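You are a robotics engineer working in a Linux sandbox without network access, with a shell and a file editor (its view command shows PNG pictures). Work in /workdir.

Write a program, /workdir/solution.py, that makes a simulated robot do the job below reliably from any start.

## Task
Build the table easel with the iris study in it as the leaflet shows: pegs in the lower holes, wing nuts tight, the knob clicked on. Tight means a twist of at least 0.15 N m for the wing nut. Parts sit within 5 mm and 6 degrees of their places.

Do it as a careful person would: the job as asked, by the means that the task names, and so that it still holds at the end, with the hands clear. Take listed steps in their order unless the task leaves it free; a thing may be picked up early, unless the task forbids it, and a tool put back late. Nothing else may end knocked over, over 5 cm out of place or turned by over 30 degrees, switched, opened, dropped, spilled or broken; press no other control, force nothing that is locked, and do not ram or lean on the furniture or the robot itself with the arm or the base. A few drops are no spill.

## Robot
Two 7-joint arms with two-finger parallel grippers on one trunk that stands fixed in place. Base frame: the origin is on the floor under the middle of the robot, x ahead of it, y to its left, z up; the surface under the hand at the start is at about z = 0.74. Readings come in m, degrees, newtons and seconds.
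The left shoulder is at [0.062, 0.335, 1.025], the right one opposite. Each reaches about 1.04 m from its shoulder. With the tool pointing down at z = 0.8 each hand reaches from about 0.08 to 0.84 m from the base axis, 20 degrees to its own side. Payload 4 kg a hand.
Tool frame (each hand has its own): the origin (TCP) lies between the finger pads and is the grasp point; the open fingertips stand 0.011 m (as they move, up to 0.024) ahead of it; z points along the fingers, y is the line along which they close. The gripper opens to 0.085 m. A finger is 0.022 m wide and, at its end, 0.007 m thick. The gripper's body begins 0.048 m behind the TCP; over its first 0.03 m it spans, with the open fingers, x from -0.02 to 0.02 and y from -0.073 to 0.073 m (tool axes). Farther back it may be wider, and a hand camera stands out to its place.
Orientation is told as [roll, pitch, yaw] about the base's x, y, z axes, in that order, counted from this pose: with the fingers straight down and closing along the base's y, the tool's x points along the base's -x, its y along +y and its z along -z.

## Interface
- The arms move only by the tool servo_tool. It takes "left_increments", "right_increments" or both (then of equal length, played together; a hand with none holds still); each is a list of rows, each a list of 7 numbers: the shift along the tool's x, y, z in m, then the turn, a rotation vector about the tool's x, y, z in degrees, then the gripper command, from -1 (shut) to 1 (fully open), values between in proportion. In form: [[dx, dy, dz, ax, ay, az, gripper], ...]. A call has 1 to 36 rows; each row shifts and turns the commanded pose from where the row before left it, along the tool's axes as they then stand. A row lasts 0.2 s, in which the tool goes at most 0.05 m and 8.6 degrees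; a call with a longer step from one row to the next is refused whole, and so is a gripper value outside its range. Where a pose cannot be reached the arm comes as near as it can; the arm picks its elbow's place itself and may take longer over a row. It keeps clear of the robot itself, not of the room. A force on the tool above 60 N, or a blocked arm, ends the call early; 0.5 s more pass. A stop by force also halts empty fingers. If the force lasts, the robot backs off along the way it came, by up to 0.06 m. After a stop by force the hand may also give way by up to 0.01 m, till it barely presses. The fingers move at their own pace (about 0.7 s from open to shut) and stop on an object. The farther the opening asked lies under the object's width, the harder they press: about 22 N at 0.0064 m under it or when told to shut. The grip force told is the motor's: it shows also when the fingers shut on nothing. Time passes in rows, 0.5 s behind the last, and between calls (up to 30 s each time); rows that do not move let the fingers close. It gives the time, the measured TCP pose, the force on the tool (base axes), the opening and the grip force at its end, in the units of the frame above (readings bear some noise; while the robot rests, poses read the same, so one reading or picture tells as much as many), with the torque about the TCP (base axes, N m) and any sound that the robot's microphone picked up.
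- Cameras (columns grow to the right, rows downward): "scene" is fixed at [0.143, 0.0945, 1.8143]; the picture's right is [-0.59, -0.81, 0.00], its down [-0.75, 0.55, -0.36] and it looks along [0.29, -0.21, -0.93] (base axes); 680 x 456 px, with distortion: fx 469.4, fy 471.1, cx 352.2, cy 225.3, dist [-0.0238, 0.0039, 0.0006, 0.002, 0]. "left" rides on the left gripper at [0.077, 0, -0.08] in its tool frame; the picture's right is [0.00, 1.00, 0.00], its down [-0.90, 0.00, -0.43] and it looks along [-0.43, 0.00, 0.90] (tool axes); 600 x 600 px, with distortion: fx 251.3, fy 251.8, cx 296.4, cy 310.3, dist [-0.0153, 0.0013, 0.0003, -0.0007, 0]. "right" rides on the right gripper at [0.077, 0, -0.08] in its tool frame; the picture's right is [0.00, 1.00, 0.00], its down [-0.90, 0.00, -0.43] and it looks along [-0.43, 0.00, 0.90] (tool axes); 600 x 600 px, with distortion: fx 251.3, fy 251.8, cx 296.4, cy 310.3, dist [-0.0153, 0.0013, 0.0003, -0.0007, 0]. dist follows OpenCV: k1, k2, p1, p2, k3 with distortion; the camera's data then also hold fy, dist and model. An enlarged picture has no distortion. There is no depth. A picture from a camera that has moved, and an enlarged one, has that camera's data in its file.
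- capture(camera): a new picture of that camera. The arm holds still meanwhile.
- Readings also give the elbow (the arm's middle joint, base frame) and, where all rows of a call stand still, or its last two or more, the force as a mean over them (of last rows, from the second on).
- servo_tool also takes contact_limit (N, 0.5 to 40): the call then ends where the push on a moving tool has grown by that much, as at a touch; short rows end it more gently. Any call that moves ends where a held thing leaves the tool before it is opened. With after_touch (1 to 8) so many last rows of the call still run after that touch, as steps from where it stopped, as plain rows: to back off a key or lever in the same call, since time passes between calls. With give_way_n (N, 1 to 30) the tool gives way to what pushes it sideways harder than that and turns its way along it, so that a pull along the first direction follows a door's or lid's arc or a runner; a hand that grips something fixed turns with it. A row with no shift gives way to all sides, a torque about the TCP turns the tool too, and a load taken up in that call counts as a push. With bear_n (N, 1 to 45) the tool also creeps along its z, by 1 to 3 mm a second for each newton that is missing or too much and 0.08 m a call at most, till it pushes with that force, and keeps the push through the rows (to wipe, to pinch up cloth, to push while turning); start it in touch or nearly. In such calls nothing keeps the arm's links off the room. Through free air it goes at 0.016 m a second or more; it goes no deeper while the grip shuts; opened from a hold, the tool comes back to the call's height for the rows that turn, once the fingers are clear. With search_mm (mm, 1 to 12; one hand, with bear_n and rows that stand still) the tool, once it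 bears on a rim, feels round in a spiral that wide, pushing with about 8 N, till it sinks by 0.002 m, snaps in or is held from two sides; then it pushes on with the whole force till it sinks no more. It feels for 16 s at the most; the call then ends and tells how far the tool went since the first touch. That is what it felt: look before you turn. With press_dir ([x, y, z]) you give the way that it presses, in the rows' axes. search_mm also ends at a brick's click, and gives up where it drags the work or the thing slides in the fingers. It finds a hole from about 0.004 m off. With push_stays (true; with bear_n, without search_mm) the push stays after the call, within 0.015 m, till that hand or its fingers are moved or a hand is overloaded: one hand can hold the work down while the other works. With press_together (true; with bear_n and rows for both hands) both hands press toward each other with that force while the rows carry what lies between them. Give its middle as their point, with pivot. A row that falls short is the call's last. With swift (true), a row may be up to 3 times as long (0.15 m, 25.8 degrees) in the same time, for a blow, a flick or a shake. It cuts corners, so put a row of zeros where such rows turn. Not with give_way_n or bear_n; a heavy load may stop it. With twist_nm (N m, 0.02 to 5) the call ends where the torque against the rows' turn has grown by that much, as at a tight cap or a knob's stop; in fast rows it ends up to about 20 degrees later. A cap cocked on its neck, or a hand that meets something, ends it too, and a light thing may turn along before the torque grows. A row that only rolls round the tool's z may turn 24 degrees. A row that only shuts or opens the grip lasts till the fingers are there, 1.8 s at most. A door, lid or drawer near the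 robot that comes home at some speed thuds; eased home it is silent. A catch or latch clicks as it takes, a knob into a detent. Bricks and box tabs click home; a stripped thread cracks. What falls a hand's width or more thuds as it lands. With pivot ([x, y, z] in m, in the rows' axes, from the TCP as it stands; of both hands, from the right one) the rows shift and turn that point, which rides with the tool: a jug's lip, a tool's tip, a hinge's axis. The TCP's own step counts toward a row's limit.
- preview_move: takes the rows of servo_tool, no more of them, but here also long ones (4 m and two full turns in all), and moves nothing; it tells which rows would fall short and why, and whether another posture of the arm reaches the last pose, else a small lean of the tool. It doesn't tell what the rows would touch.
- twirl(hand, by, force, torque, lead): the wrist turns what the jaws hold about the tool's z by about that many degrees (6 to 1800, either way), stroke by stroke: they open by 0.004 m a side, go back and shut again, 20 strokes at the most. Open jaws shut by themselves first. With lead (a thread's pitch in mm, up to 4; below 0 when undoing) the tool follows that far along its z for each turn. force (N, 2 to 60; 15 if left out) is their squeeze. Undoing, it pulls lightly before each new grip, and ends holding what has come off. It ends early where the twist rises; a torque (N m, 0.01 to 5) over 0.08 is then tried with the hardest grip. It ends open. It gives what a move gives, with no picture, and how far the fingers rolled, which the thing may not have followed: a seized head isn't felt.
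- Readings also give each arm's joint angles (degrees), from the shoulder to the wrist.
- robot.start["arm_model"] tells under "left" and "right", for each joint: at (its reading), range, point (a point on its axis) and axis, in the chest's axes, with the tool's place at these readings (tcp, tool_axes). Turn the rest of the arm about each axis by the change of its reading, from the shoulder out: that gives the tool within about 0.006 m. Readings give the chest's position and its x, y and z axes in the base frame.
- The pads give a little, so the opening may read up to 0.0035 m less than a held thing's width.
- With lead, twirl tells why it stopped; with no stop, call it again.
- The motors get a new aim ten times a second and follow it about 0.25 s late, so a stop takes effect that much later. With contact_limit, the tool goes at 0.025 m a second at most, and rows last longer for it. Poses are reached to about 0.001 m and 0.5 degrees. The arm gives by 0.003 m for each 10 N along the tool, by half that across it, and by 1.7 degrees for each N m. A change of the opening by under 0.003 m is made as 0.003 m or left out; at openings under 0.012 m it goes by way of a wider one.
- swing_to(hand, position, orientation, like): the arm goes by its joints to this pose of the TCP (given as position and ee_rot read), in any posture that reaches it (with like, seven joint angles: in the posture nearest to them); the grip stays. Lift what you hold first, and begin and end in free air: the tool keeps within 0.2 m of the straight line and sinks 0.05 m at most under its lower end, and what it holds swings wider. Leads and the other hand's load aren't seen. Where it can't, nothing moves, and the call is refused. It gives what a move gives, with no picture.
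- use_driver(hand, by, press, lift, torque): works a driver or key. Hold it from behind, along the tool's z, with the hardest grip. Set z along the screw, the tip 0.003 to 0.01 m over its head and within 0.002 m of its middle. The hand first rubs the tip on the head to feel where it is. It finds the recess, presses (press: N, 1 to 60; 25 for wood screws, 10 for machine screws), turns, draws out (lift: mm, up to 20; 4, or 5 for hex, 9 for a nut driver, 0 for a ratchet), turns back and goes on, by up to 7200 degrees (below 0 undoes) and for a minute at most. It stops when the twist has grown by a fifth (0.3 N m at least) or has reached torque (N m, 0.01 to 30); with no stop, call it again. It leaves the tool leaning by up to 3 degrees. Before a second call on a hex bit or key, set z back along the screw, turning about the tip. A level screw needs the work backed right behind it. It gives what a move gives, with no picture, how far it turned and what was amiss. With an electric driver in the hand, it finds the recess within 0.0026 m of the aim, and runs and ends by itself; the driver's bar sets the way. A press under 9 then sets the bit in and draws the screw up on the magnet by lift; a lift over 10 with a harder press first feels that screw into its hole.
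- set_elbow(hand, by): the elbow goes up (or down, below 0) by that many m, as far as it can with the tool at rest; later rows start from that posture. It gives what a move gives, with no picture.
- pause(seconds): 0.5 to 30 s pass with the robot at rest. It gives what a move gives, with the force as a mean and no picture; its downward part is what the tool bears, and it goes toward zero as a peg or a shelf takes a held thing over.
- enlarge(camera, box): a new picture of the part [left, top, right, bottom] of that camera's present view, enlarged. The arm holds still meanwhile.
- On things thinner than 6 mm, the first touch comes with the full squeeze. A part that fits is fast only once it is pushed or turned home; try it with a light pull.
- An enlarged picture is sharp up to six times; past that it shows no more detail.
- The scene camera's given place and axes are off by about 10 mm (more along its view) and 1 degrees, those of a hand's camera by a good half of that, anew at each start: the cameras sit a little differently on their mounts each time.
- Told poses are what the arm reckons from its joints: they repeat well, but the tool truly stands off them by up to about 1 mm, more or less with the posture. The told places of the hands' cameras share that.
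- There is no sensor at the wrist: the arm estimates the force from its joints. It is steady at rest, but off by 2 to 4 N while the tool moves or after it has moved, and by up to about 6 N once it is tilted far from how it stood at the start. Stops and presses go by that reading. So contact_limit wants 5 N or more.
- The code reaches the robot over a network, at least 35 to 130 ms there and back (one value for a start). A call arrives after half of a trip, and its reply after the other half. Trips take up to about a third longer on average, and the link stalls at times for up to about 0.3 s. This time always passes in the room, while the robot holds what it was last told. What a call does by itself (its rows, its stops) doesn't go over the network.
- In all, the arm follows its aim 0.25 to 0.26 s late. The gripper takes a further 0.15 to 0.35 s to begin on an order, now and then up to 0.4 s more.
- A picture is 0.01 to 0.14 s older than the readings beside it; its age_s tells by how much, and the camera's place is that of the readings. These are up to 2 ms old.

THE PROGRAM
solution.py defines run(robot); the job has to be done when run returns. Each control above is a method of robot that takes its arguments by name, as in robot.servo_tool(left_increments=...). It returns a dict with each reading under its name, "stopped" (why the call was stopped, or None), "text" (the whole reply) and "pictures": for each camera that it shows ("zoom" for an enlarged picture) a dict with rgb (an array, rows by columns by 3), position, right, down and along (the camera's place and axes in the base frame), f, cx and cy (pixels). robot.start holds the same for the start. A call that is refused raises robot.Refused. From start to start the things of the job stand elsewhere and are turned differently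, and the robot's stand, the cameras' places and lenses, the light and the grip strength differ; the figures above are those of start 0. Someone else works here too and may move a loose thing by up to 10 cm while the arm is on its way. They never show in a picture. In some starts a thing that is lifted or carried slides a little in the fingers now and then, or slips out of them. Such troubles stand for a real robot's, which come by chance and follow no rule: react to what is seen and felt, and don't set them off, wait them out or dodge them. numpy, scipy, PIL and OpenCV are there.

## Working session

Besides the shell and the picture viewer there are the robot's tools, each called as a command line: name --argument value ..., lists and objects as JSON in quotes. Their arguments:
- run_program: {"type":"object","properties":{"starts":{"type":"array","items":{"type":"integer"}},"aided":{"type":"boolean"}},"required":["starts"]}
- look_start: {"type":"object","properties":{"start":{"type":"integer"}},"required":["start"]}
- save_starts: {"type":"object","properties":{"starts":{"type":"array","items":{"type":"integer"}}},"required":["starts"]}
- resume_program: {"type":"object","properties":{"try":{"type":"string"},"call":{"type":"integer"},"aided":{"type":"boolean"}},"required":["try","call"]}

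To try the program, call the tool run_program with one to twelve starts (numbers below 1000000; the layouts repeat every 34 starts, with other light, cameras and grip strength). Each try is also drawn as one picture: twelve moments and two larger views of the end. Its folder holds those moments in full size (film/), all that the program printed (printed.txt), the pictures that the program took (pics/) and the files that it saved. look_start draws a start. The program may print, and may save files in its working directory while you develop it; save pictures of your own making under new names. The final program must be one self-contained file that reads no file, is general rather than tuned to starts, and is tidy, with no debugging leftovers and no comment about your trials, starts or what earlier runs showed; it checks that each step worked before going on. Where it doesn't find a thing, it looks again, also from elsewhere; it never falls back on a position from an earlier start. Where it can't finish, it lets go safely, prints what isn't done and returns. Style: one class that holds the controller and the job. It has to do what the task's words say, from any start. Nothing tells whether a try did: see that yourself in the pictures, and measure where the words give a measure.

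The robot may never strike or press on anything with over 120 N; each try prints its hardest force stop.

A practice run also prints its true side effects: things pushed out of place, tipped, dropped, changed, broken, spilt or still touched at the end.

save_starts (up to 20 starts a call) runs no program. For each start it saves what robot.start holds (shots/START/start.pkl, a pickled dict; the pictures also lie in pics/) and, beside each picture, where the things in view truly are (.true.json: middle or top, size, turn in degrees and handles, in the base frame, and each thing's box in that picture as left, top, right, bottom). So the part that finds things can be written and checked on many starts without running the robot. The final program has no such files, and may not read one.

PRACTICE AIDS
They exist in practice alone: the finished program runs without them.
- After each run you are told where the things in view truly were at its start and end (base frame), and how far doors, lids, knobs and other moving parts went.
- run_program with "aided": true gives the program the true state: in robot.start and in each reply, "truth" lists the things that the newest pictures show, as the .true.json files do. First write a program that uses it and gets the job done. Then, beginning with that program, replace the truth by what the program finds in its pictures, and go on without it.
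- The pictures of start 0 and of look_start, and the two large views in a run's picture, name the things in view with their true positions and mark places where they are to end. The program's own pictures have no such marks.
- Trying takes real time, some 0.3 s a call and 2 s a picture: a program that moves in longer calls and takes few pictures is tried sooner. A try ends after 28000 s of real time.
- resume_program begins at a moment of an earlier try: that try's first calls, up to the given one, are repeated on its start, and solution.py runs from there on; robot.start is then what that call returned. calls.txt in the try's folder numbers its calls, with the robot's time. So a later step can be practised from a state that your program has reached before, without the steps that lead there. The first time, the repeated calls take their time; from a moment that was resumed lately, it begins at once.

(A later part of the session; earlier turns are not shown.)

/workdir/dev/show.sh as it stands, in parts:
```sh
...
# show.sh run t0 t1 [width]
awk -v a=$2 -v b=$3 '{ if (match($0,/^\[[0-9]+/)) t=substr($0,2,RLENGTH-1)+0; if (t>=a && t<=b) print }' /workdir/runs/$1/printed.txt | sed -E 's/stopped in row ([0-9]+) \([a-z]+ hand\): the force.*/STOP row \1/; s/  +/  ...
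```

```bash
cd /workdir; cat src/o_plan.py
```

```text
    # ------------------------------------------------------------ choosing grasps

    def obstacles(self, without=None):
        parts = [hull_at(part.sort, part.pose) for part in self.parts if part is not without and part.pose is not None]
        return np.concatenate([*self.fixtures.values(), *self.ghosts, *parts])

    def standing(self, number):
        """The obstacles that cannot be cleared away when the step of this number is due."""
        boxes = [*self.fixtures.values()] + [hull_at(KINDS[step.name], self.site @ step.seat) for step in LEAFLET[:number]]
        study = self.parts[STUDY]
        return np.concatenate(boxes + ([hull_at(study.sort, study.pose)] if number < STUDY and study.pose is not None else []))

    def options(self, hand, sort, poses, index, fixed, leads=()):
        """Which of the grasps the hand can have on a part at the pose beside each, and at what cost.

        Without leads, the part goes straight up from the table and so does the empty hand. With them,
        it passes these offsets, and the empty hand may also draw back along the fingers.
        """
        grasps, arm = grasps_of(sort), hand.arm
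        tools = poses @ grasps.tool[index]
        on_table, leads = not len(leads), np.array(leads if len(leads) else [LIFT * UP])
        wrists = tools[:, :3, 3] - tools[:, :3, 2] * arm.lengths[2] - arm.shoulder
        far = np.maximum(np.linalg.norm(wrists, axis=1), np.linalg.norm(wrists + leads[-1], axis=1))
        which = np.nonzero((tools[:, 2, 2] < 0.3) & (far < 0.729))[0]
        boxes = placed(grasps.boxes[index[which]], tools[which])
        fine = (lowest(boxes[:, :4]) > self.height + FLOOR_ROOM) & (lowest(boxes[:, 4:]) > self.height + 0.004)
        which, boxes = which[fine], boxes[fine]

        def gaps(boxes, offsets, against, far):
            moving = boxes.copy()
            moving[:, :, 3] += np.reshape(offsets, (-1, 1, 3))
            return clearance(moving, against, far)

        gap = np.full((len(which), 2), np.inf)
        corners_of_way = np.vstack([np.zeros(3), leads])
        for a, b in zip(corners_of_way, leads):
            for offset in np.linspace(a, b, int(np.linalg.norm(b - a) / 0.022) + 2):
                fingers, body = gaps(boxes[:, :4], offset, fixed, 0.006), gaps(boxes[:, 4:], offset, fixed, 0.01)
                gap = np.minimum(gap, np.column_stack([fingers, body]))
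                fine = gap.min(1) > 0.0008
                which, boxes, gap = which[fine], boxes[fine], gap[fine]
        own = placed(grasps.boxes[index[which]], grasps.tool[index[which]])
        exits = np.full((len(which), 3), np.nan)
        for way in ([UP * np.ones((len(which), 1))] if on_table else [UP * np.ones((len(which), 1)), -tools[which, :3, 2]]):
            free = np.ones(len(which), bool)
            for length in np.array([0.2, 0.5, 1.0]) * LIFT:
                in_part = np.einsum('nji,nj->ni', poses[which, :3, :3], way * length)
                needed = 0.006 if length == LIFT else -0.0003
                free &= gaps(own, in_part, placed(sort.form.body, np.eye(4))[0], 0.007) > needed
                if not on_table:
                    free &= gaps(boxes, way * length, fixed, 0.002) > 0.0008
            exits[free] = way[free] * LIFT
        fine = np.isfinite(exits[:, 0])
        which, gap, exits = which[fine], gap[fine], exits[fine]
        joints = postures(arm, tools[which])
        cost, ends = strain(arm, joints), []
        for offset in [leads[-1]] + [exits] * (not on_table):
            there = tools[which]
            there[:, :3, 3] += offset
            ends.append(postures(arm, there))
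            cost = np.where(np.abs(ends[-1] - joints).max(2) < 70, np.maximum(cost, strain(arm, ends[-1])), np.inf)
        best = np.argsort(cost, 1)[:, :8]
        cost = np.take_along_axis(cost, best, 1)
        cost += ((1 - gap / (0.006, 0.01)) ** 2 @ (1.5, 3) + 0.5 * (1 + tools[which, 2, 2]))[:, None]
        fine = np.isfinite(cost[:, 0])
        return Record(hand=hand, which=which[fine], index=index[which][fine], pose=poses[which][fine], exit=exits[fine],
                      cost=cost[fine], joints=np.take_along_axis(ends[0], best[..., None], 1)[fine])

    def all_options(self, hand, sort, poses, index, fixed, leads=()):
        """The options for each of the grasps at each of the poses."""
        poses = np.reshape(poses, (-1, 4, 4))
        return self.options(hand, sort, np.repeat(poses, len(index), 0), np.tile(index, len(poses)), fixed, leads)

    def picks(self, part, fixed):
        """For each hand, the options for taking a part from where it lies; those like a grasp that failed cost more."""
        grasps = grasps_of(part.sort)
        found = [self.all_options(hand, part.sort, part.pose, np.arange(len(grasps.cost)), fixed) for hand in self.hands]
        for picks, (hand, tool) in itertools.product(found, part.shunned):
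            unlike = (grasps.tool[picks.index] - tool)[:, :3] / (0.5, 0.5, 0.5, 0.025)
            picks.cost += (3 if hand is picks.hand else 1) * np.exp(-(unlike ** 2).sum((1, 2)))[:, None]
        return found

    def cheapest(self, part, picks, places, fixed, extra=None):
        """The best move that takes a part by one of the picks and sets it down by one of the places."""
        hand, grasps = picks.hand, grasps_of(part.sort)
        row = np.full(len(grasps.cost), -1)
        row[picks.index] = np.arange(len(picks.index))
        k = np.nonzero(row[places.index] >= 0)[0]
        base = grasps.cost[places.index[k]] + (0 if extra is None else extra[k])
        order = np.argsort(base + places.cost[k, 0] + picks.cost[row[places.index[k]], 0])[:400]
        k, base = k[order], base[order]
        i = row[places.index[k]]
        a, b = np.nan_to_num(picks.joints[i][:, :, None]), np.nan_to_num(places.joints[k][:, None])
        cost = base[:, None, None] + picks.cost[i][:, :, None] + places.cost[k][:, None]
        cost = cost + np.abs(a - b).max(3) / 150 + 2 * (a[..., 5] * b[..., 5] < 0)
        cost += np.abs(a - self.joints(hand)).max(3) / 400
        for flat in np.argsort(cost, None)[:60]:
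            n, p, q = np.unravel_index(flat, cost.shape)
            links = link_boxes(hand.arm, [a[n, p, 0], b[n, 0, q]])[:, 1:]
            if np.isfinite(cost[n, p, q]) and clearance(links, fixed).min() > 0.03 and lowest(links).min() > self.height + 0.03:
                grasp = picks.index[i[n]]
                return Record(part=part, hand=hand, tool=grasps.tool[grasp], width=grasps.width[grasp], pick=a[n, p, 0],
                              place=b[n, 0, q], goal=places.pose[k[n]], exit=places.exit[k[n]], cost=cost[n, p, q],
                              step=None, lean=np.eye(4))
        return None

    @staticmethod
    def varied(sort, index, costs, *rests):
        """Some of the cheapest grasps, all unlike, that suit the part lying in each of these ways."""
        grasps = grasps_of(sort)
        index = index[np.argsort(grasps.cost[index] + costs)]
        for rest in rests:
            tools = rest @ grasps.tool[index]
            index = index[(lowest(placed(grasps.boxes[index], tools)) > FLOOR_ROOM) & (tools[:, 2, 2] < -0.1)]
        keys = np.round(np.hstack([grasps.tool[index, :3, 2] * 9, grasps.tool[index, :3, 1] * 9,
                                   grasps.tool[index, :3, 3] / 0.05]))
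        return index[np.sort(np.unique(keys, axis=0, return_index=True)[1])][:24]

    def seatings(self, hand, step, fixed, index=None):
        """The options for setting a step's part in its seat in the easel."""
        sort, grasps = KINDS[step.name], grasps_of(KINDS[step.name])
        index = np.arange(len(grasps.cost)) if index is None else index
        index = index[grasps.cost[index] < WEAK]
        if step.name == 'nut':
            index = index[grasps.width[index] < 0.02]
        if step.name == 'knob':
            index = index[grasps.tool[index, 2, 2] < -0.85][:400]
        for point in step.sights:
            tools = grasps.tool[index]
            seen = apply(inverse(CAMERA), np.einsum('nji,nj->ni', tools[:, :3, :3], point - tools[:, :3, 3]))
            beside = np.linalg.norm((tools @ CAMERA)[:, :2, 3], axis=1) > 0.045
            index = index[(seen[:, 1] < 0.58 * seen[:, 2]) & (seen[:, 1] > -seen[:, 2]) & beside]
        turns = np.array([turn('z', a) for a in range(0, 360, 15)]) if step.name == 'nut' else sort.alike
        return self.all_options(hand, sort, self.site @ step.seat @ turns, index, fixed, step.leads @ self.site[:3, :3].T)

    def spots(self, part, rest, fixed):
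        """For one free spot on the table after another, the poses that the part may be laid in there."""
        xy = np.stack(np.meshgrid(np.arange(0.24, 0.9, 0.02), np.arange(-0.6, 0.5, 0.02)), -1).reshape(-1, 2)
        points = np.column_stack([xy, np.full(len(xy), self.height + 0.004)])
        fixed = np.concatenate([fixed, self.reserved] + [each.room for each in self.loose() if each is not part])
        dots = placed(np.zeros((1, 3, 2)), np.array([shift(*p) for p in points]))
        room = np.minimum(clearance(dots, fixed, 0.07), self.within(points) - 0.03)
        cost = np.linalg.norm(xy - HANDY, axis=1) / 0.1 - room / 0.025 + np.where(room > 0.025, 0, np.inf)
        while np.isfinite(cost.min()):
            spot = xy[cost.argmin()]
            cost[np.linalg.norm(xy - spot, axis=1) < 0.03] = np.inf
            poses = np.array([shift(*spot, self.height) @ turn('z', yaw) @ rest for yaw in range(0, 360, 20)])
            gap = clearance(placed(part.sort.form.hull, poses), fixed, 0.03)
            edge = np.array([self.within(apply(pose, corners(part.sort.form.bounds))).min() for pose in poses])
            fine = (gap > 0.016) & (edge > 0.015)
            if fine.any():
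                yield poses[fine], (0.03 - gap[fine]) / 0.02

    def within(self, points):
        """How far points lie inside the table's edges."""
        local = apply(inverse(self.table.pose), points)
        return np.min([local[..., 0], self.table.depth - local[..., 0], -local[..., 1]], 0)

    def direct_move(self, part, step, picks, fixed):
        """The best move that takes a part straight to its seat."""
        moves = [self.cheapest(part, pick, self.seatings(pick.hand, step, fixed, pick.index), fixed) for pick in picks]
        move = min(filter(None, moves), key=lambda move: move.cost, default=None)
        if move:
            move.step, move.turn = step, rigid(inverse(self.site @ step.seat) @ move.goal)
        return move

    def next_move(self, part, step):
        """The move that seats a part or, if there is no good one, lays it down so that there will be one."""
        fixed = self.obstacles(part)
        picks = self.picks(part, fixed)
        direct = self.direct_move(part, step, picks, fixed)
        if step.name == 'study' or direct and direct.cost < 6 + 3 * part.layings:
            return direct
        staged = self.staging(part, step, picks, fixed, fixed)
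        return direct if direct and (not staged or staged.cost + 1 > direct.cost) else staged

    def clearing(self, part):
        """The move that lays a part aside for later."""
        fixed, number = self.obstacles(part), self.last_use(part)
        later = np.concatenate([fixed, self.standing(number)])
        return None if number == STUDY else self.staging(part, LEAFLET[number], self.picks(part, fixed), fixed, later)

    @staticmethod
    def last_use(part):
        return max(number for number, step in enumerate(LEAFLET) if step.name == part.name)

    def staging(self, part, step, picks, fixed, later):
        """The best move to a spot on the table from which the part gets on to its seat, among the later obstacles."""
        sort, grasps = part.sort, grasps_of(part.sort)
        every = np.arange(len(grasps.cost))
        seatings = [self.seatings(hand, step, later, every) for hand in self.hands]
        layings = sorted(sort.layings, key=lambda laying: -round(3 * laying[0][2, :3] @ step.seat[2, :3]))
        for rank, (rest, lean) in enumerate(layings):
            firsts = [(pick, self.varied(sort, pick.index, pick.cost[:, 0], rest @ lean)) for pick in picks]
            seconds = []
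            for seating in seatings:
                costs = np.full(len(every), np.inf)
                np.minimum.at(costs, seating.index, grasps.cost[seating.index] + seating.cost[:, 0])
                seconds.append((seating.hand, self.varied(sort, seating.index, seating.cost[:, 0], rest), costs))
            if rank and not any(len(index) for _, index, _ in seconds):
                index = np.unique(np.concatenate([self.varied(sort, every, 0, rest, goal @ tilt)
                                                  for goal, tilt in layings if goal is layings[0][0]]))
                seconds = [(hand, index, grasps.cost + 3) for hand in self.hands]
            firsts, seconds = ([entry for entry in entries if len(entry[1])] for entries in (firsts, seconds))
            best, found = None, 0
            for poses, crowding in itertools.islice(self.spots(part, rest, later), 30) if firsts and seconds else ():
                then = np.full(len(poses), np.inf)
                for hand, index, costs in seconds:
                    again = self.all_options(hand, sort, poses, index, later)
                    np.minimum.at(then, again.which // len(index), costs[again.index] + again.cost[:, 0])
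                fine = np.isfinite(then)
                for pick, index in firsts if fine.any() else ():
                    places = self.all_options(pick.hand, sort, poses[fine] @ lean, index, fixed)
                    move = self.cheapest(part, pick, places, fixed, (then + crowding)[fine][places.which // len(index)])
                    if move:
                        found += 1
                        best = move if best is None or move.cost < best.cost else best
                if best and best.cost < 4 + 0.5 * found:
                    break
            if best:
                best.lean = lean
                return best
        return None

    def pick_cost(self, sort, pose, fixed):
        """What it would cost to take a part that lies so among these obstacles."""
        grasps, least = grasps_of(sort), np.inf
        for picks in (self.all_options(hand, sort, pose, np.arange(len(grasps.cost)), fixed) for hand in self.hands):
            cost = grasps.cost[picks.index, None] + picks.cost
            best = np.unravel_index(np.argsort(cost, None)[:200], cost.shape)
            links = link_boxes(picks.hand.arm, np.nan_to_num(picks.joints[best]))[:, 1:]
            least = min(least, cost[best][clearance(links, fixed) > 0.04].min(initial=np.inf))
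        return least

    def is_hemmed_in(self, part):
        """Whether a loose part lies where the easel is to stand, or so that it would be hard to take later."""
        key = np.round(np.array([part.pose, self.site]) / 0.01).tobytes()
        if part.hemmed[0] != key:
            gap = clearance(hull_at(part.sort, part.pose)[None], placed(EASEL_ROOM, self.site)[0])[0]
            now, later = (self.pick_cost(part.sort, part.pose, self.standing(n)) for n in (0, self.last_use(part)))
            part.hemmed = key, gap < 0.006 or later > max(now + 0.8, 3.5) or np.isinf(later)
        return part.hemmed[1]

    def making_room(self, part, attempt, depth=1):
        """The move that clears away a loose part without which the attempt would find a move for this one."""
        others = [each for each in self.loose() if each is not part and each.name != 'study' and each.layings < 4]
        others.sort(key=lambda each: np.linalg.norm(self.centre(each) - self.centre(part)))
        homes = [each.pose for each in others]
        for absent in [[each] for each in others] + [others]:
            for each in absent:
                each.pose = None
            move = attempt()
            for each, home in zip(others, homes):
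                each.pose = home
            if move:
                hands = placed(hand_boxes(move.width, FINGER_ROOM), np.array([part.pose, move.goal]) @ move.tool)
                part.room = np.concatenate([*hands, grown(hull_at(part.sort, move.goal), 0.02)])
                for each in absent:
                    if len(absent) == 1 or clearance(hull_at(each.sort, each.pose)[None], part.room)[0] < 0.005:
                        move = self.clearing(each) or depth and self.making_room(each, lambda: self.clearing(each), 0)
                        if move:
                            return move
        return None

    def shoving(self, part):
        """The move that pushes a part along the table with the shut fingertips, toward where it is easier to take."""
        fixed, standing, shut, best = self.obstacles(part), self.standing(self.done), hand_boxes(0.0), None
        tools = np.array([turn('z', yaw) @ turn('y', lean) @ turn('z', roll) @ frame(FINGERS_DOWN) for yaw, lean, roll
                          in itertools.product(range(0, 360, 15), (0, 15, 25, 35, 45, 60), range(0, 360, 45))])
        tools[:, :2, 3] = self.centre(part)[:2] - tools[:, :2, 2] * fingertip(0.0)
        tools[:, 2, 3] = self.height + 0.002 - lowest(placed(shut, tools))
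        tools = tools[lowest(placed(shut[:4], tools)) < self.height + 0.004]
        for yaw in range(0, 360, 20):
            along, starts, ahead = turn('z', yaw)[:3, 0], tools.copy(), {}
            for length in (0.025, 0.04, 0.06, 0.09, 0.12):
                slide = np.array([moved(part.pose, along * (length + more)) for more in (-0.01, 0, 0.012)])
                if (clearance(placed(part.sort.form.hull, slide), fixed).min() < 0.006
                        or self.within(apply(slide[-1], corners(part.sort.form.bounds))).min() < 0.04):
                    break
                room = clearance(placed(part.sort.form.hull, slide[1]), standing, 0.15)[0]
                costs = [self.pick_cost(part.sort, slide[1], boxes) for boxes in (fixed, standing)]
                ahead[length] = min(costs[0], costs[1] + 4, 25) - 30 * room
            near = np.arange(len(starts))
            for _ in range(60 if ahead else 0):
                near = near[clearance(placed(shut, starts[near]), hull_at(part.sort, part.pose), 0.006) < 0.005]
                starts[near, :3, 3] -= 0.003 * along
            starts = starts[clearance(placed(shut, starts), fixed, 0.004) > 0.003]
            for length in ahead if len(starts) else ():
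                then = min(cost + 60 * (far - length) + 10 * far for far, cost in ahead.items() if far >= length)
                offsets = [LIFT * UP, 0.03 * UP, *np.outer(np.linspace(0, length, 6), along)]
                ways = np.array([shift(*offset) @ starts for offset in offsets])
                ways = ways[:, np.min([clearance(placed(shut, poses), fixed, 0.004) for poses in ways], 0) > 0.003]
                for hand in self.hands if ways.size else ():
                    first, *others = (postures(hand.arm, ways[k]) for k in (0, 2, -1))
                    cost = np.max([strain(hand.arm, q) + 99 * ~(np.abs(q - first).max(2) < 60) for q in (first, *others)], 0)
                    cost += (then + 3 * np.maximum(-ways[0, :, :3, 2] @ along, 0) + ways[0, :, 2, 2])[:, None]
                    i, k = np.unravel_index(cost.argmin(), cost.shape)
                    if cost[i, k] < (best.cost if best else 50):
                        best = Record(part=part, hand=hand, way=ways[[0, 2, -1], i], pick=first[i, k], tool=None,
                                      goal=moved(part.pose, length * along), cost=cost[i, k])
        return best

    def plan(self):
        """The next move: one that makes room where room is needed, else one that brings the step's part on."""
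        step = LEAFLET[self.done]
        hemmed = sorted(filter(self.is_hemmed_in, self.loose()), key=lambda part: part.name != step.name)
        own = [part for part in hemmed[:1] if part.name == step.name]
        move = first_of(self.clearing(part) for part in hemmed[len(own):] if part.layings < 3)
        stuck = [part for part in hemmed if part.sort.small and part.shoves < 4
                 and np.isinf(self.pick_cost(part.sort, part.pose, self.standing(self.done)))]
        move = move or first_of(map(self.shoving, stuck))
        if move:
            return move
        twins = [part for part in self.loose() if part.name == step.name]
        moves = [move for move in (self.next_move(part, step) for part in twins) if move]
        if moves:
            return min(moves, key=lambda move: move.cost + 2 * (move.step is None) - 9 * any(move.part is p for p in own))
        move = (first_of(self.making_room(part, lambda: self.next_move(part, step)) for part in twins)
                or first_of(self.shoving(part) for part in twins + hemmed if part.shoves < 5 and part.name != 'study'))
        if move is None:
            for part in twins:
                self.disbelieve(part)
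            raise Trouble(f'there is no way to bring the {step.name} to its seat')
        return move

    # ------------------------------------------------------------ choosing the site

    def from_above(self, point, headings, fixed, opening, rolls=(-180, 180)):
        """The best hand, pose and posture for having the fingertips straight down on a point; None if there is none."""
        poses = np.array([shift(*point) @ turn('z', yaw) @ frame(FINGERS_DOWN) @ shift(0, 0, -fingertip(0.01))
                          for yaw in headings])
        blocked = clearance(placed(hand_boxes(opening)[2:], poses), fixed) < 0.002
        best = Record(cost=np.inf)
        for hand in self.hands:
            joints = postures(hand.arm, shift(0, 0, 0.025) @ poses)
            cost = strain(hand.arm, joints) + np.abs(np.nan_to_num(joints) - self.joints(hand)).max(2) / 200
            roll = joints[..., 6] * hand.arm.signs[6]
            cost[blocked[:, None] | (roll < rolls[0]) | (roll > rolls[1])] = np.inf
            i, k = np.unravel_index(cost.argmin(), cost.shape)
            if cost[i, k] < best.cost:
                best = Record(cost=cost[i, k], hand=hand, pose=poses[i], joints=joints[i, k])
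        return best if np.isfinite(best.cost) else None

    def rehearse(self, budget):
        """What building at the site would cost, as far as the budget goes, and the boxes that the hands would need."""
        total, zones = 0.0, [placed(EASEL_ROOM, self.site)[0]]
        for number in (15, 10, 11, STUDY, 8, 5, 6, 12, 7, 14, 9, 3, 4, 1, 2):
            step, fixed = LEAFLET[number], self.standing(number)
            grasps, part = grasps_of(KINDS[step.name]), self.parts[number]
            if number == STUDY and part.pose is not None:
                move = self.direct_move(part, step, self.picks(part, fixed), fixed)
                total += 0.3 * move.cost if move else 30
                continue
            good = np.nonzero(grasps.cost < 1.6)[0]
            seatings = [self.seatings(hand, step, fixed, good[::1 + len(good) // 1300 * 2]) for hand in self.hands]
            costs = np.concatenate([grasps.cost[each.index] + each.cost[:, 0] for each in seatings])
            total += 0.3 * np.sort(costs)[:6].mean() if len(costs) else 30
            if len(costs):
                index, pose = (np.concatenate([getattr(each, field) for each in seatings])[costs.argmin()]
                               for field in ('index', 'pose'))
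                zones.append(placed(grasps.boxes[index], pose @ grasps.tool[index])[0])
            if step.name == 'peg':
                total += 4 * (self.peg_pusher(number, PEG_DIPS[2], self.standing(0)) is None)
            if step.name in ('nut', 'knob'):
                point = apply(self.site, (step.seat[0, 3], 0, KNOB_TOP if step.name == 'knob' else PADDLE_HEIGHT))
                stand = self.from_above(point, range(0, 360, 45), fixed, CLEAR_OF_WINGS)
                total += 0.5 * stand.cost if stand else 30
            if total > budget:
                break
        zones = np.concatenate(zones)
        return total, zones[lowest(zones[:, None]) < self.height + 0.06]

    def sites(self):
        """Yields the places where the easel might stand, each with the cost of getting the sole there and making room."""
        sole = self.parts[0]
        others = [hull_at(part.sort, part.pose) for part in self.loose() if part is not sole]

        def in_the_way(poses):
            return sum(clearance(placed(EASEL_ROOM, poses), boxes, 0.01) < 0.006 for boxes in others)

        for pose in sole.pose @ sole.sort.alike if sole.pose[2, 2] > 0.9 else ():
            room = clearance(placed(EASEL_ROOM, pose), self.standing(0))[0]
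            if room > 0.012:
                yield pose, 0.8 * in_the_way(pose)[0] + 2 * (room < 0.025)
        poses = np.array([shift(x, y, self.height) @ turn('z', yaw) for x in np.arange(0.36, 0.64, 0.025)
                          for y in np.arange(-0.45, 0.25, 0.025) for yaw in range(-180, 1, 15)])
        poses = poses[[self.within(apply(pose, corners(block(214, (-88, 78), 0)))).min() > 0.03 for pose in poses]]
        room = clearance(placed(EASEL_ROOM, poses), self.standing(0), 0.12)
        effort = 2.5 + 0.8 * in_the_way(poses)
        promise = effort + np.linalg.norm(poses[:, :2, 3] - HANDY, axis=1) / 0.12 - room / 0.05 - poses[:, 0, 1]
        promise[room < 0.03] = np.inf
        for _ in range(8):
            if np.isfinite(promise.min()):
                best = promise.argmin()
                yield poses[best], effort[best]
                promise[np.abs((poses - poses[best]) / (0.6, 0.6, 0.6, 0.06)).max((1, 2)) < 1] = np.inf

    def choose_site(self):
        """Settles where the easel will stand: where the sole lies, unless another place is worth the work."""
        best = Record(cost=np.inf)
        for self.site, effort in self.sites():
            cost, zones = self.rehearse(best.cost - effort)
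            if cost + effort < best.cost:
                best = Record(cost=cost + effort, site=self.site, zones=zones)
        self.site, self.reserved, sole = best.site, best.zones, self.parts[0]
        if min(np.abs(self.site - pose).max() for pose in sole.pose @ sole.sort.alike) < 1e-6:
            sole.pose, self.done = self.site, 1
```

```bash
cd /workdir; for f in runs/0[234]*/printed.txt; do grep -H -A14 "left the tool" $f | grep "left the tool\|slipped\|detect.*(" | sed -E "s/^runs.([0-9a-z_]+).printed.txt./\1 /; s/F \[.*stopped in/ /; s/\(right hand\).*//; s/\(left hand\).*//; s/cpu.*//; s/call servo_tool//; s/  +/ /g" | cut -c1-130; done | head -70; ls runs | grep -c "^0[234]"
```

```text
023_start0 <run_path>.Trouble: the right arm was stopped: stopped in row 2 
024_start0 [499] lifted pos [ 290.3 -157.8 837.9] row 5 
027_start0 [532] grip pos [461.5 59.3 763.2] row 1 
032_start0 [676] -112.8 pos [484.1 -55.7 968.6] row 4 
032_start0 [680] -120.8 pos [483.8 -56.4 968.3] row 4 
032_start0 [684] -132.6 pos [483.9 -56.4 968.3] row 3 
040_start1 [178 #106] ['advance', 'pick', 'run_through'] row 5 
040_start1 With 3 parts in place: the upright slipped out of the fingers.
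040_start1 [188 #112] detect scene 0.72 [('upright', [0.5, 0.089, 0.749])] 
041_start6 [413 #279] ['advance', 'pick', 'run_through'] row 5 
041_start6 With 7 parts in place: the trough slipped out of the fingers.
041_start6 [418 #283] detect right 0.72 [('trough', [0.439, 0.138, 0.748])] 
041_start6 [418 #284] detect right 0.72 [('trough', [0.439, 0.138, 0.748])] 
041_start6 [418 #285] detect right 0.72 [('trough', [0.439, 0.138, 0.748])] 
044_start8 [728 #428] ['approach', 'travel', 'run_through'] row 5 
044_start8 With 8 parts in place: the ledge slipped out of the fingers.
044_start8 [737 #434] detect right 0.72 [('ledge', [0.863, -0.179, 0.748])] 
044_start8 [1587 #865] ['advance', 'pick', 'run_through'] row 5 
044_start8 With 13 parts in place: the study slipped out of the fingers.
045_start12 [195 #115] ['approach', 'travel', 'run_through'] row 4 
045_start12 With 2 parts in place: the foot slipped out of the fingers.
045_start12 [207 #123] detect right 0.72 [('foot', [0.748, 0.035, 0.766])] 
045_start12 [761 #454] call swing_to ['travel', 'swing', 'swing'] F [ 0.1 -0.3 -0.4] stopped 
045_start12 With 11 parts in place: the nut slipped out of the fingers.
045_start12 [778 #464] detect scene 0.66 [('nut', [0.837, -0.221, 0.746])] 
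045_start14 [695 #446] ['advance', 'pick', 'run_through'] row 3 
045_start14 With 10 parts in place: the nut slipped out of the fingers.
045_start14 [699 #450] detect right 0.72 [('nut', [0.303, 0.041, 0.746])] 
045_start15 [748 #411] ['tighten', 'twist', 'twist'] row 2 
045_start15 [785 #433] ['tighten', 'twist', 'twist'] row 2 
045_start15 [815 #445] detect left 0.72 [('nut', [0.759, 0.047, 0.746])] 
045_start15 [921 #476] ['advance', 'pick', 'set_jaws'] row 1 
045_start15 [926 #480] detect right 0.72 [('nut', [0.771, 0.025, 0.746])] 
045_start15 [971 #493] detect left 0.72 [('nut', [0.775, -0.009, 0.746])] 
045_start15 [1210 #601] ['tighten', 'twist', 'twist'] row 2 
045_start19 [276 #161] call swing_to ['travel', 'swing', 'swing'] F [1.5 0.6 3.2] stopped 
045_start19 With 4 parts in place: the upright slipped out of the fingers.
045_start5 [1364 #707] ['advance', 'tighten', 'run_through'] row 1 
045_start5 With 12 parts in place: the right arm was stopped: stopped in row 1 
045_start7 [747 #402] ['tighten', 'twist', 'twist'] row 2 
045_start9 [852 #488] ['advance', 'pick', 'run_through'] row 4 
045_start9 With 11 parts in place: the nut slipped out of the fingers.
045_start9 [867 #495] detect scene 0.72 [('nut', [0.617, -0.076, 0.746])] 
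045_start9 [1185 #701] ['advance', 'tighten', 'run_through'] row 1 
045_start9 With 12 parts in place: the right arm was stopped: stopped in row 1 
046_start22 [394 #234] ['advance', 'pick', 'run_through'] row 5 
046_start22 With 7 parts in place: the trough slipped out of the fingers.
046_start22 [400 #238] detect right 0.72 [('trough', [0.437, 0.108, 0.757])] 
046_start22 [433 #249] detect left 0.72 [('trough', [0.422, 0.096, 0.757])] 
046_start26 [302 #180] ['bring', 'travel', 'run_through'] row 4 
046_start26 With 6 parts in place: the nut slipped out of the fingers.
046_start26 [302 #181] detect right 0.72 [('nut', [0.773, -0.157, 0.746])] 
63
```

```bash
cd /workdir; sed -n 1,215p src/s_handle.py; sed -n 110,175p src/d_parts.py
```

```text
    # ------------------------------------------------------------ taking parts and laying them down

    def pick(self, move):
        """Takes a part from the table and lifts it."""
        hand, part, opening = move.hand, move.part, min(move.width + FINGER_ROOM, WIDE_OPEN)
        self.park(self.other(hand))
        hand.opening = min(hand.opening, opening)
        planned = part.pose @ move.tool
        self.travel(hand, moved(planned, LIFT * UP), move.pick)
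        if not self.look_over(hand, part):
            raise Trouble(f'the {part.name} lies otherwise than it seemed')
        self.glance()
        part.shunned.append((hand, move.tool))
        tool = part.pose @ move.tool
        way = [moved(tool, height * UP) for height in (0.05, 0.03, 0.015, 0.0)]
        gap = clearance(placed(hand_boxes(move.width, FINGER_ROOM), way), self.obstacles(part)).min()
        if gap < -0.0007 or track(hand.arm, self.joints(hand), way) is None:
            raise Trouble(f'the {part.name} has to be taken in another way')
        hand.opening, hand.escape = opening, [way[1], hand.aim]
        self.run_through(hand, [hand.aim, *straight(hand.aim, way[0], 0.02), *straight(way[0], way[1], 0.007)])
        graze = GRAZE * (part.name == 'nut' and move.width > 0.02)
        if self.push(hand, moved(tool, -graze * UP)) > 0.003 + graze:
            raise Trouble(f'the fingers met something on their way to the {part.name}')
        self.set_jaws(hand, 0.0)
        if not -0.0035 < self.reading(hand, 'opening') - move.width < 0.002:
            self.set_jaws(hand, opening)
            self.lose(part)
            raise Trouble(f'the {part.name} did not come between the fingers')
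        slip = inverse(self.tool(hand)) @ part.pose @ move.tool
        hand.hold = nudge((slip[0, 3], 0, slip[2, 3], 0, rotation_vector(slip[:3, :3])[1], 0)) @ inverse(move.tool)
        hand.load, hand.width = part, move.width
        hand.origin = Record(pose=part.pose, tool=tool, joints=move.pick)
        lifted = [moved(hand.aim, height * UP) for height in (0.004, 0.01, 0.025, 0.045, LIFT)]
        self.run_through(hand, lifted)
        hand.escape = []

    def fit_hold(self, hand, views):
        """Finds how a part sits in the fingers, where it may have slid or tipped; the first view is that hand's own."""
        part, view = hand.load, views[0]
        part.pose = held = view.tool @ hand.hold
        pace = min(np.ptp(part.sort.form.bounds, axis=1).max() / 8, 0.008)
        tip = 13 if part.name == 'nut' else 7 if part.sort.small else 4
        starts = [shift(*way * pace) for way in np.array([(1, 0, 0), (-1, 0, 0), (0, 0, 1), (0, 0, -1)])]
        starts += [turn('y', side * tip * times) for times in (1, 2, 0.25, 0.5)[:2 * len(views)] for side in (-1, 1)]
        pads = view.tool @ shift(0, 0, fingertip(hand.width) - 0.008)
        roll = 8 if part.name == 'nut' and hand.width > 0.02 else 0.4
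        for _ in range(3):
            pivot = frame(pads[:3, :3], self.centre(part)) if part.sort.small else pads
            result = self.refit(views, [part], pivot, (3, 0.4, 3, roll, 4, roll), starts, 0.6 * pace)
            if result.count <= 8 or result.share > (0.55 if part.sort.small else 0.72):
                break
            starts = [shift(x * pace, 0, z * pace) @ turn('y', angle * 2 * tip) for x, z, angle in self.random.normal(size=(20, 3))]
        if result.count > 8 and result.share < 0.45:
            part.pose = held
            return False
        part.pose = unrolled(part.pose, held) if part.name == 'nut' else part.pose
        hand.hold = inverse(view.tool) @ part.pose
        return True

    def check_hold(self, hand, around=np.zeros((0, 3))):
        """Measures anew how a part sits in the fingers; returns the view if it can be made out."""
        points = apply(self.tool(hand) @ hand.hold, corners(hand.load.sort.form.bounds))
        view = self.picture(hand, np.vstack([points, around]), 20)
        return view if self.fit_hold(hand, [view]) else None

    def let_go(self, hand, way_out):
        part, hand.load = hand.load, None
        part.pose, hand.escape = self.tool(hand) @ hand.hold, [moved(hand.aim, way_out)]
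        self.set_jaws(hand, hand.width + FINGER_ROOM)
        self.run_through(hand, [moved(hand.aim, way_out * share) for share in (0.06, 0.15, 0.3, 0.5, 0.75, 1)])
        hand.escape = []

    def lay(self, hand, goal, grasp, joints, lean=np.eye(4)):
        """Sets the held part down on the table, where it rights itself from its lean."""
        part = hand.load
        self.bring(hand, moved(goal @ grasp, LIFT * UP), joints)
        tool = goal @ inverse(hand.hold) if self.check_hold(hand) else goal @ grasp
        if apart(tool, goal @ grasp)[1] > 15 or track(hand.arm, self.joints(hand), straight(hand.aim, tool)) is None:
            tool = goal @ grasp
        spare = min(lowest(placed(hand_boxes(hand.width), tool))[0] - FLOOR_ROOM,
                    lowest(placed(part.sort.form.hull, tool @ hand.hold))[0] + 0.001) - self.height
        tool, hand.escape = moved(tool, -min(spare, 0.001) * UP), [hand.aim]
        above = moved(tool, 0.05 * UP)
        self.run_through(hand, straight(hand.aim, above) + straight(above, moved(tool, 0.02 * UP), 0.015))
        self.push(hand, tool)
        self.let_go(hand, LIFT * UP)
        drift = self.centre(part) - apply(goal, part.sort.form.middle)
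        part.pose, part.layings = moved(goal @ inverse(lean), drift * (1, 1, 0)), part.layings + 1
        self.look_over(hand, part)

    def shove(self, move):
        """Pushes a part along the table; afterwards it has to be found anew."""
        hand, part, (above, start, end) = move.hand, move.part, move.way
        self.bring(hand, above, move.pick)
        planned = self.centre(part)
        self.look_over(hand, part)
        self.set_jaws(hand, 0.0)
        start, hand.escape = moved(start, self.centre(part) - planned), [above]
        part.shoves += 1
        if self.push(hand, start) > 0.003:
            raise Trouble(f'the fingers met something on their way to the {part.name}')
        hand.escape = [start, above]
        self.push(hand, end)
        self.run_through(hand, straight(hand.aim, start, 0.02) + straight(start, above, 0.02))
        part.pose, hand.escape = move.goal, []
        self.set_jaws(hand, WIDE_OPEN)
        self.lose(part)

    # ------------------------------------------------------------ seating a part

    def level(self):
        """Draws the measured easel toward its true form, standing flat on the table."""
        flat = shift(*self.site[:2, 3], self.height) @ turn('z', heading(self.site[:3, 0]))
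        for part, step in zip(self.built(), LEAFLET):
            local = inverse(self.site) @ part.pose
            part.pose = flat @ (local if part.name == 'nut' else between(step.seat, local, 0.5))
        self.site, self.cover = flat, None

    def target(self, step):
        """The easel's frame as the parts that take a step's part tell it."""
        frames = [self.parts[number].pose @ inverse(LEAFLET[number].seat) for number, _ in step.mates]
        if len(frames) == 1:
            return frames[0]
        points = [apply(each, point) for each, (_, point) in zip(frames, step.mates)]
        middle = np.mean([point for _, point in step.mates], 0)
        return shift(*np.mean(points, 0)) @ turn('z', heading(points[1] - points[0])) @ shift(*-middle)

    def before_seat(self, move, offset):
        """The tool's pose with the held part at an offset from its seat."""
        return self.target(move.step) @ shift(*offset) @ move.step.seat @ move.turn @ inverse(move.hand.hold)

    def entries(self, step):
        """Points round the places where a step's part enters the easel."""
        return np.concatenate([apply(self.site, point + corners(block(60, 60, 60))) for _, point in step.mates])

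    def easel_groups(self):
        return [(self.built(), self.site, PLAY['sole'])] + [
            ([part], part.pose @ shift(0, 0, 0.02 * (part.name in ('upright', 'mast'))), PLAY[part.name])
            for part in self.built()[1:]]

    def side_views(self, move):
        """A view of a part's way into its seat from the other hand, if that keeps watch."""
        points = apply(self.site, move.step.mates[0][1] + corners(block(170, 60, 260)))
        return [self.picture(move.watch, points, 0)] if move.watch else []

    def measure(self, move, unrest=0.15, shove=0.0):
        """Measures the held part and the easel together, adding to what the last pictures told.

        Meanwhile the parts may have used that share of their play, and the easel may have been shoved so far.
        """
        hand, part = move.hand, move.part
        points = apply(self.tool(hand) @ hand.hold, corners(part.sort.form.bounds))
        tall = np.ptp(points[:, 2]) > 0.1
        view = self.picture(hand, np.vstack([self.entries(move.step), points[:0] if tall else points]))
        part.pose, views = view.tool @ hand.hold, [view, *self.side_views(move)]
        if shove:
            lever = np.sign(move.step.seat[0, 3]) * 0.185
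            starts = [turn('z', np.degrees(way / lever)) for way in np.linspace(shove, 0, 3, endpoint=False)]
            self.refit([view], self.built(), self.site @ shift(-0.62 * lever), (1, 1, 0, 0, 0, 0.4), starts, 0.002)
        if move.watch:
            for each, eye in self.adjust(views, self.easel_groups(), 0.005).eyes:
                each.pose = eye
            self.fit_hold(hand, views)
        groups = [([part], view.tool, (1.5, 0.4, 1.5, 0.4, 2, 0.4))] + self.easel_groups()
        if self.cover is not None:
            groups = [(members, pivot, np.multiply(spread, unrest if k else 0.4))
                      for k, (members, pivot, spread) in enumerate(groups)]
        result = self.adjust(views, groups, 0.003, self.cover)
        count, share = result.seen[id(part)]
        if count > (60 if tall else 25) and share < (0.45 if part.sort.small else 0.68) and not move.watch:
            if not self.fit_hold(hand, views):
                raise Trouble(f'the {part.name} sits askew in the fingers')
            result = self.adjust(views, groups, 0.003, self.cover)
        self.accept(result)
        self.cover, hand.hold = result.cover, inverse(view.tool) @ part.pose
        return result

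    def post_watch(self, move):
        """Brings the other hand to where its camera shows how the held part leans in the fingers; None if it can't."""
        hand, watch, point = move.hand, self.other(move.hand), apply(self.site, move.step.mates[0][1])
        seated = self.before_seat(move, (0, 0, 0))
        path = track(hand.arm, self.joints(hand), straight(hand.aim, seated) + straight(seated, moved(seated, move.exit)))
        if path is None:
            return None
        swept = np.concatenate([self.arm_boxes(hand, joints) for joints in path])
        fixed = np.concatenate([self.obstacles(), swept])

        def drawback(tools):
            eyes = (tools @ watch.camera)[:, :3, 3]
            facing = np.abs(unit(eyes - point) @ hand.aim[:3, 1])
            lines = np.array([[shift(*dot) for dot in np.linspace(point, eye, 8)] for eye in eyes])
            dots = placed(np.zeros((1, 3, 2)), lines).reshape(len(eyes), -1, 5, 3)
            seen = clearance(dots, self.arm_boxes(hand)) > 0.015
            return np.where(seen & (facing > 0.45), 8 * (1 - facing), np.inf)

        spots = [self.viewpoint([watch], point, far, (40, 55, 70, 85), fixed, drawback) for far in (0.22, 0.29, 0.37)]
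        for spot in sorted(filter(None, spots), key=lambda spot: spot.cost):
            try:
                self.travel(watch, spot.pose, spot.joints)
            except Trouble as trouble:
                print(f'A look is left out: {trouble}.')
                continue
            self.set_jaws(watch, WIDE_OPEN)
            if clearance(self.arm_boxes(watch)[None], swept)[0] > 0.01:
                return watch
        self.park(watch)
        return None

    def across(self, step):
        """The two directions across a part's way into its seat, and the direction out of it."""
        out = self.site[:3, :3] @ unit(step.leads[0])
        return np.array([self.site[:3, 0], np.cross(out, self.site[:3, 0])]), out

    def insight(self, move, tool):
                held = np.clip(np.min([0.011 - np.abs(seen[:, 0]), -seen[:, 2], seen[:, 2] + 0.034], 0) / brim, 0, 1)
                if held.sum() >= (3.5 if touch else 0.45 * min(full, 60)):
                    lever = np.linalg.norm(np.delete(held @ spots / held.sum() - sort.form.middle, closing))
                    yield (frame(rotation, tip), size[closing],
                           2 * (1 - min(held.sum() / full, 1)) + (lever / (0.012 if sort.heavy else 0.09)) ** 2)


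def corner_pinches(mouth, gap):
    """Yields the leaning pinches that dip a corner of the pads into a gap, with its mouth's y along the closing."""
    for lean in np.radians([30, 45, 60, -30, -45, -60]):
        depth = min((gap - 0.0032) * abs(np.sin(2 * lean)) / 2, 0.0058)
        yield (mouth @ shift(-depth / np.tan(2 * lean), 0, -depth) @ turn('y', -np.degrees(lean))
               @ shift(0.011 * np.sign(lean)) @ frame(FINGERS_DOWN))


def wall_pinches(x, y, z, gap, width):
    """Yields the pinches, lengthwise, from a gap in a part's top; they serve where a plain one is out of reach."""
    for side in (-1, 1):
        for pinch in corner_pinches(shift(side * x * MM, y * MM, z * MM) @ turn('z', 90), gap * MM):
            yield pinch, width * MM, WEAK


def nut_pinches():
    """Yields the pinches of a wing nut: its boss from above or by its faces, and its wing tips."""
    yield frame(FINGERS_DOWN, (0, 0, 0.0027)), 0.013, 0.0
    for side in (0, 180):
        tips = turn('z', side) @ frame([[0, 1, 0], [0, 0, -1], [-1, 0, 0]], (0, 0, 0.0135))
        for (pitch, depth, cost), lean in itertools.product(((0, 0.0056, 0), (NUT_PITCH, 0.0024, 1.5)), range(-45, 46, 15)):
            margin = depth / (np.cos(np.radians(lean)) + abs(np.sin(np.radians(lean))))
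            yield (tips @ turn('y', lean - pitch) @ shift(np.sign(lean) * (0.011 - margin), 0, margin), 0.034,
                   cost + (lean / 30) ** 2)
        for pinch in corner_pinches(turn('z', side) @ shift(0, 0.00125, 0.0046) @ turn('x', -90), 0.0118):
            yield pinch, 0.0092, WEAK


def grasps_of(sort):
    """All the ways to pinch a kind of part: tool poses in its frame, widths, the hand's boxes and costs."""
    if sort.grasps is not None:
        return sort.grasps
    special = {'nut': nut_pinches(), 'ledge': wall_pinches(74.5, -21.2, 16, 13.6, 41),
               'sole': wall_pinches(33.5, 0, 28, 11, 42)}
    pinches = [*block_pinches(sort), *(pinch for name in special if KINDS[name] is sort for pinch in special[name])]
    found = [(pinch @ shift(0, 0, -fingertip(width)) @ turn('z', flip), width, cost)
             for pinch, width, cost in pinches for flip in (0, 180)]
    tools, widths, costs = map(np.array, zip(*found))
    boxes = np.array([hand_boxes(w, FINGER_ROOM) for w in np.unique(widths)])[np.unique(widths, return_inverse=True)[1]]
    fine = (costs < 4) & (clearance(placed(boxes, tools), placed(sort.form.body, np.eye(4))[0], 0.001) > -0.0003)
    fine = np.nonzero(fine)[0][np.argsort(costs[fine], kind='stable')]
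    copies = sort.alike[:max(len(sort.alike) // 2, 1)]
    index = np.repeat(fine, len(copies))
    sort.grasps = Record(tool=(copies @ tools[fine, None]).reshape(-1, 4, 4), width=widths[index],
                         boxes=boxes[index], cost=costs[index])
    return sort.grasps


def step(name, seat, mates, leads, sights=(), stands=np.eye(4), slack=5.0):
    """A step of the leaflet, in the sole's frame and in mm.

    mates are the earlier steps whose parts take this one, each with the point where it enters. leads
    are the offsets that the part passes, counted back from its seat; sights its points that have to be seen.
    Within the slack of its seat, nothing is left that the part could catch on.
    """
    return Record(name=name, seat=shift(*np.array(seat) * MM) @ stands, leads=np.array(leads) * MM, slack=slack * MM,
                  mates=[(number, np.array(point) * MM) for number, point in mates], sights=np.array(sights) * MM)
```

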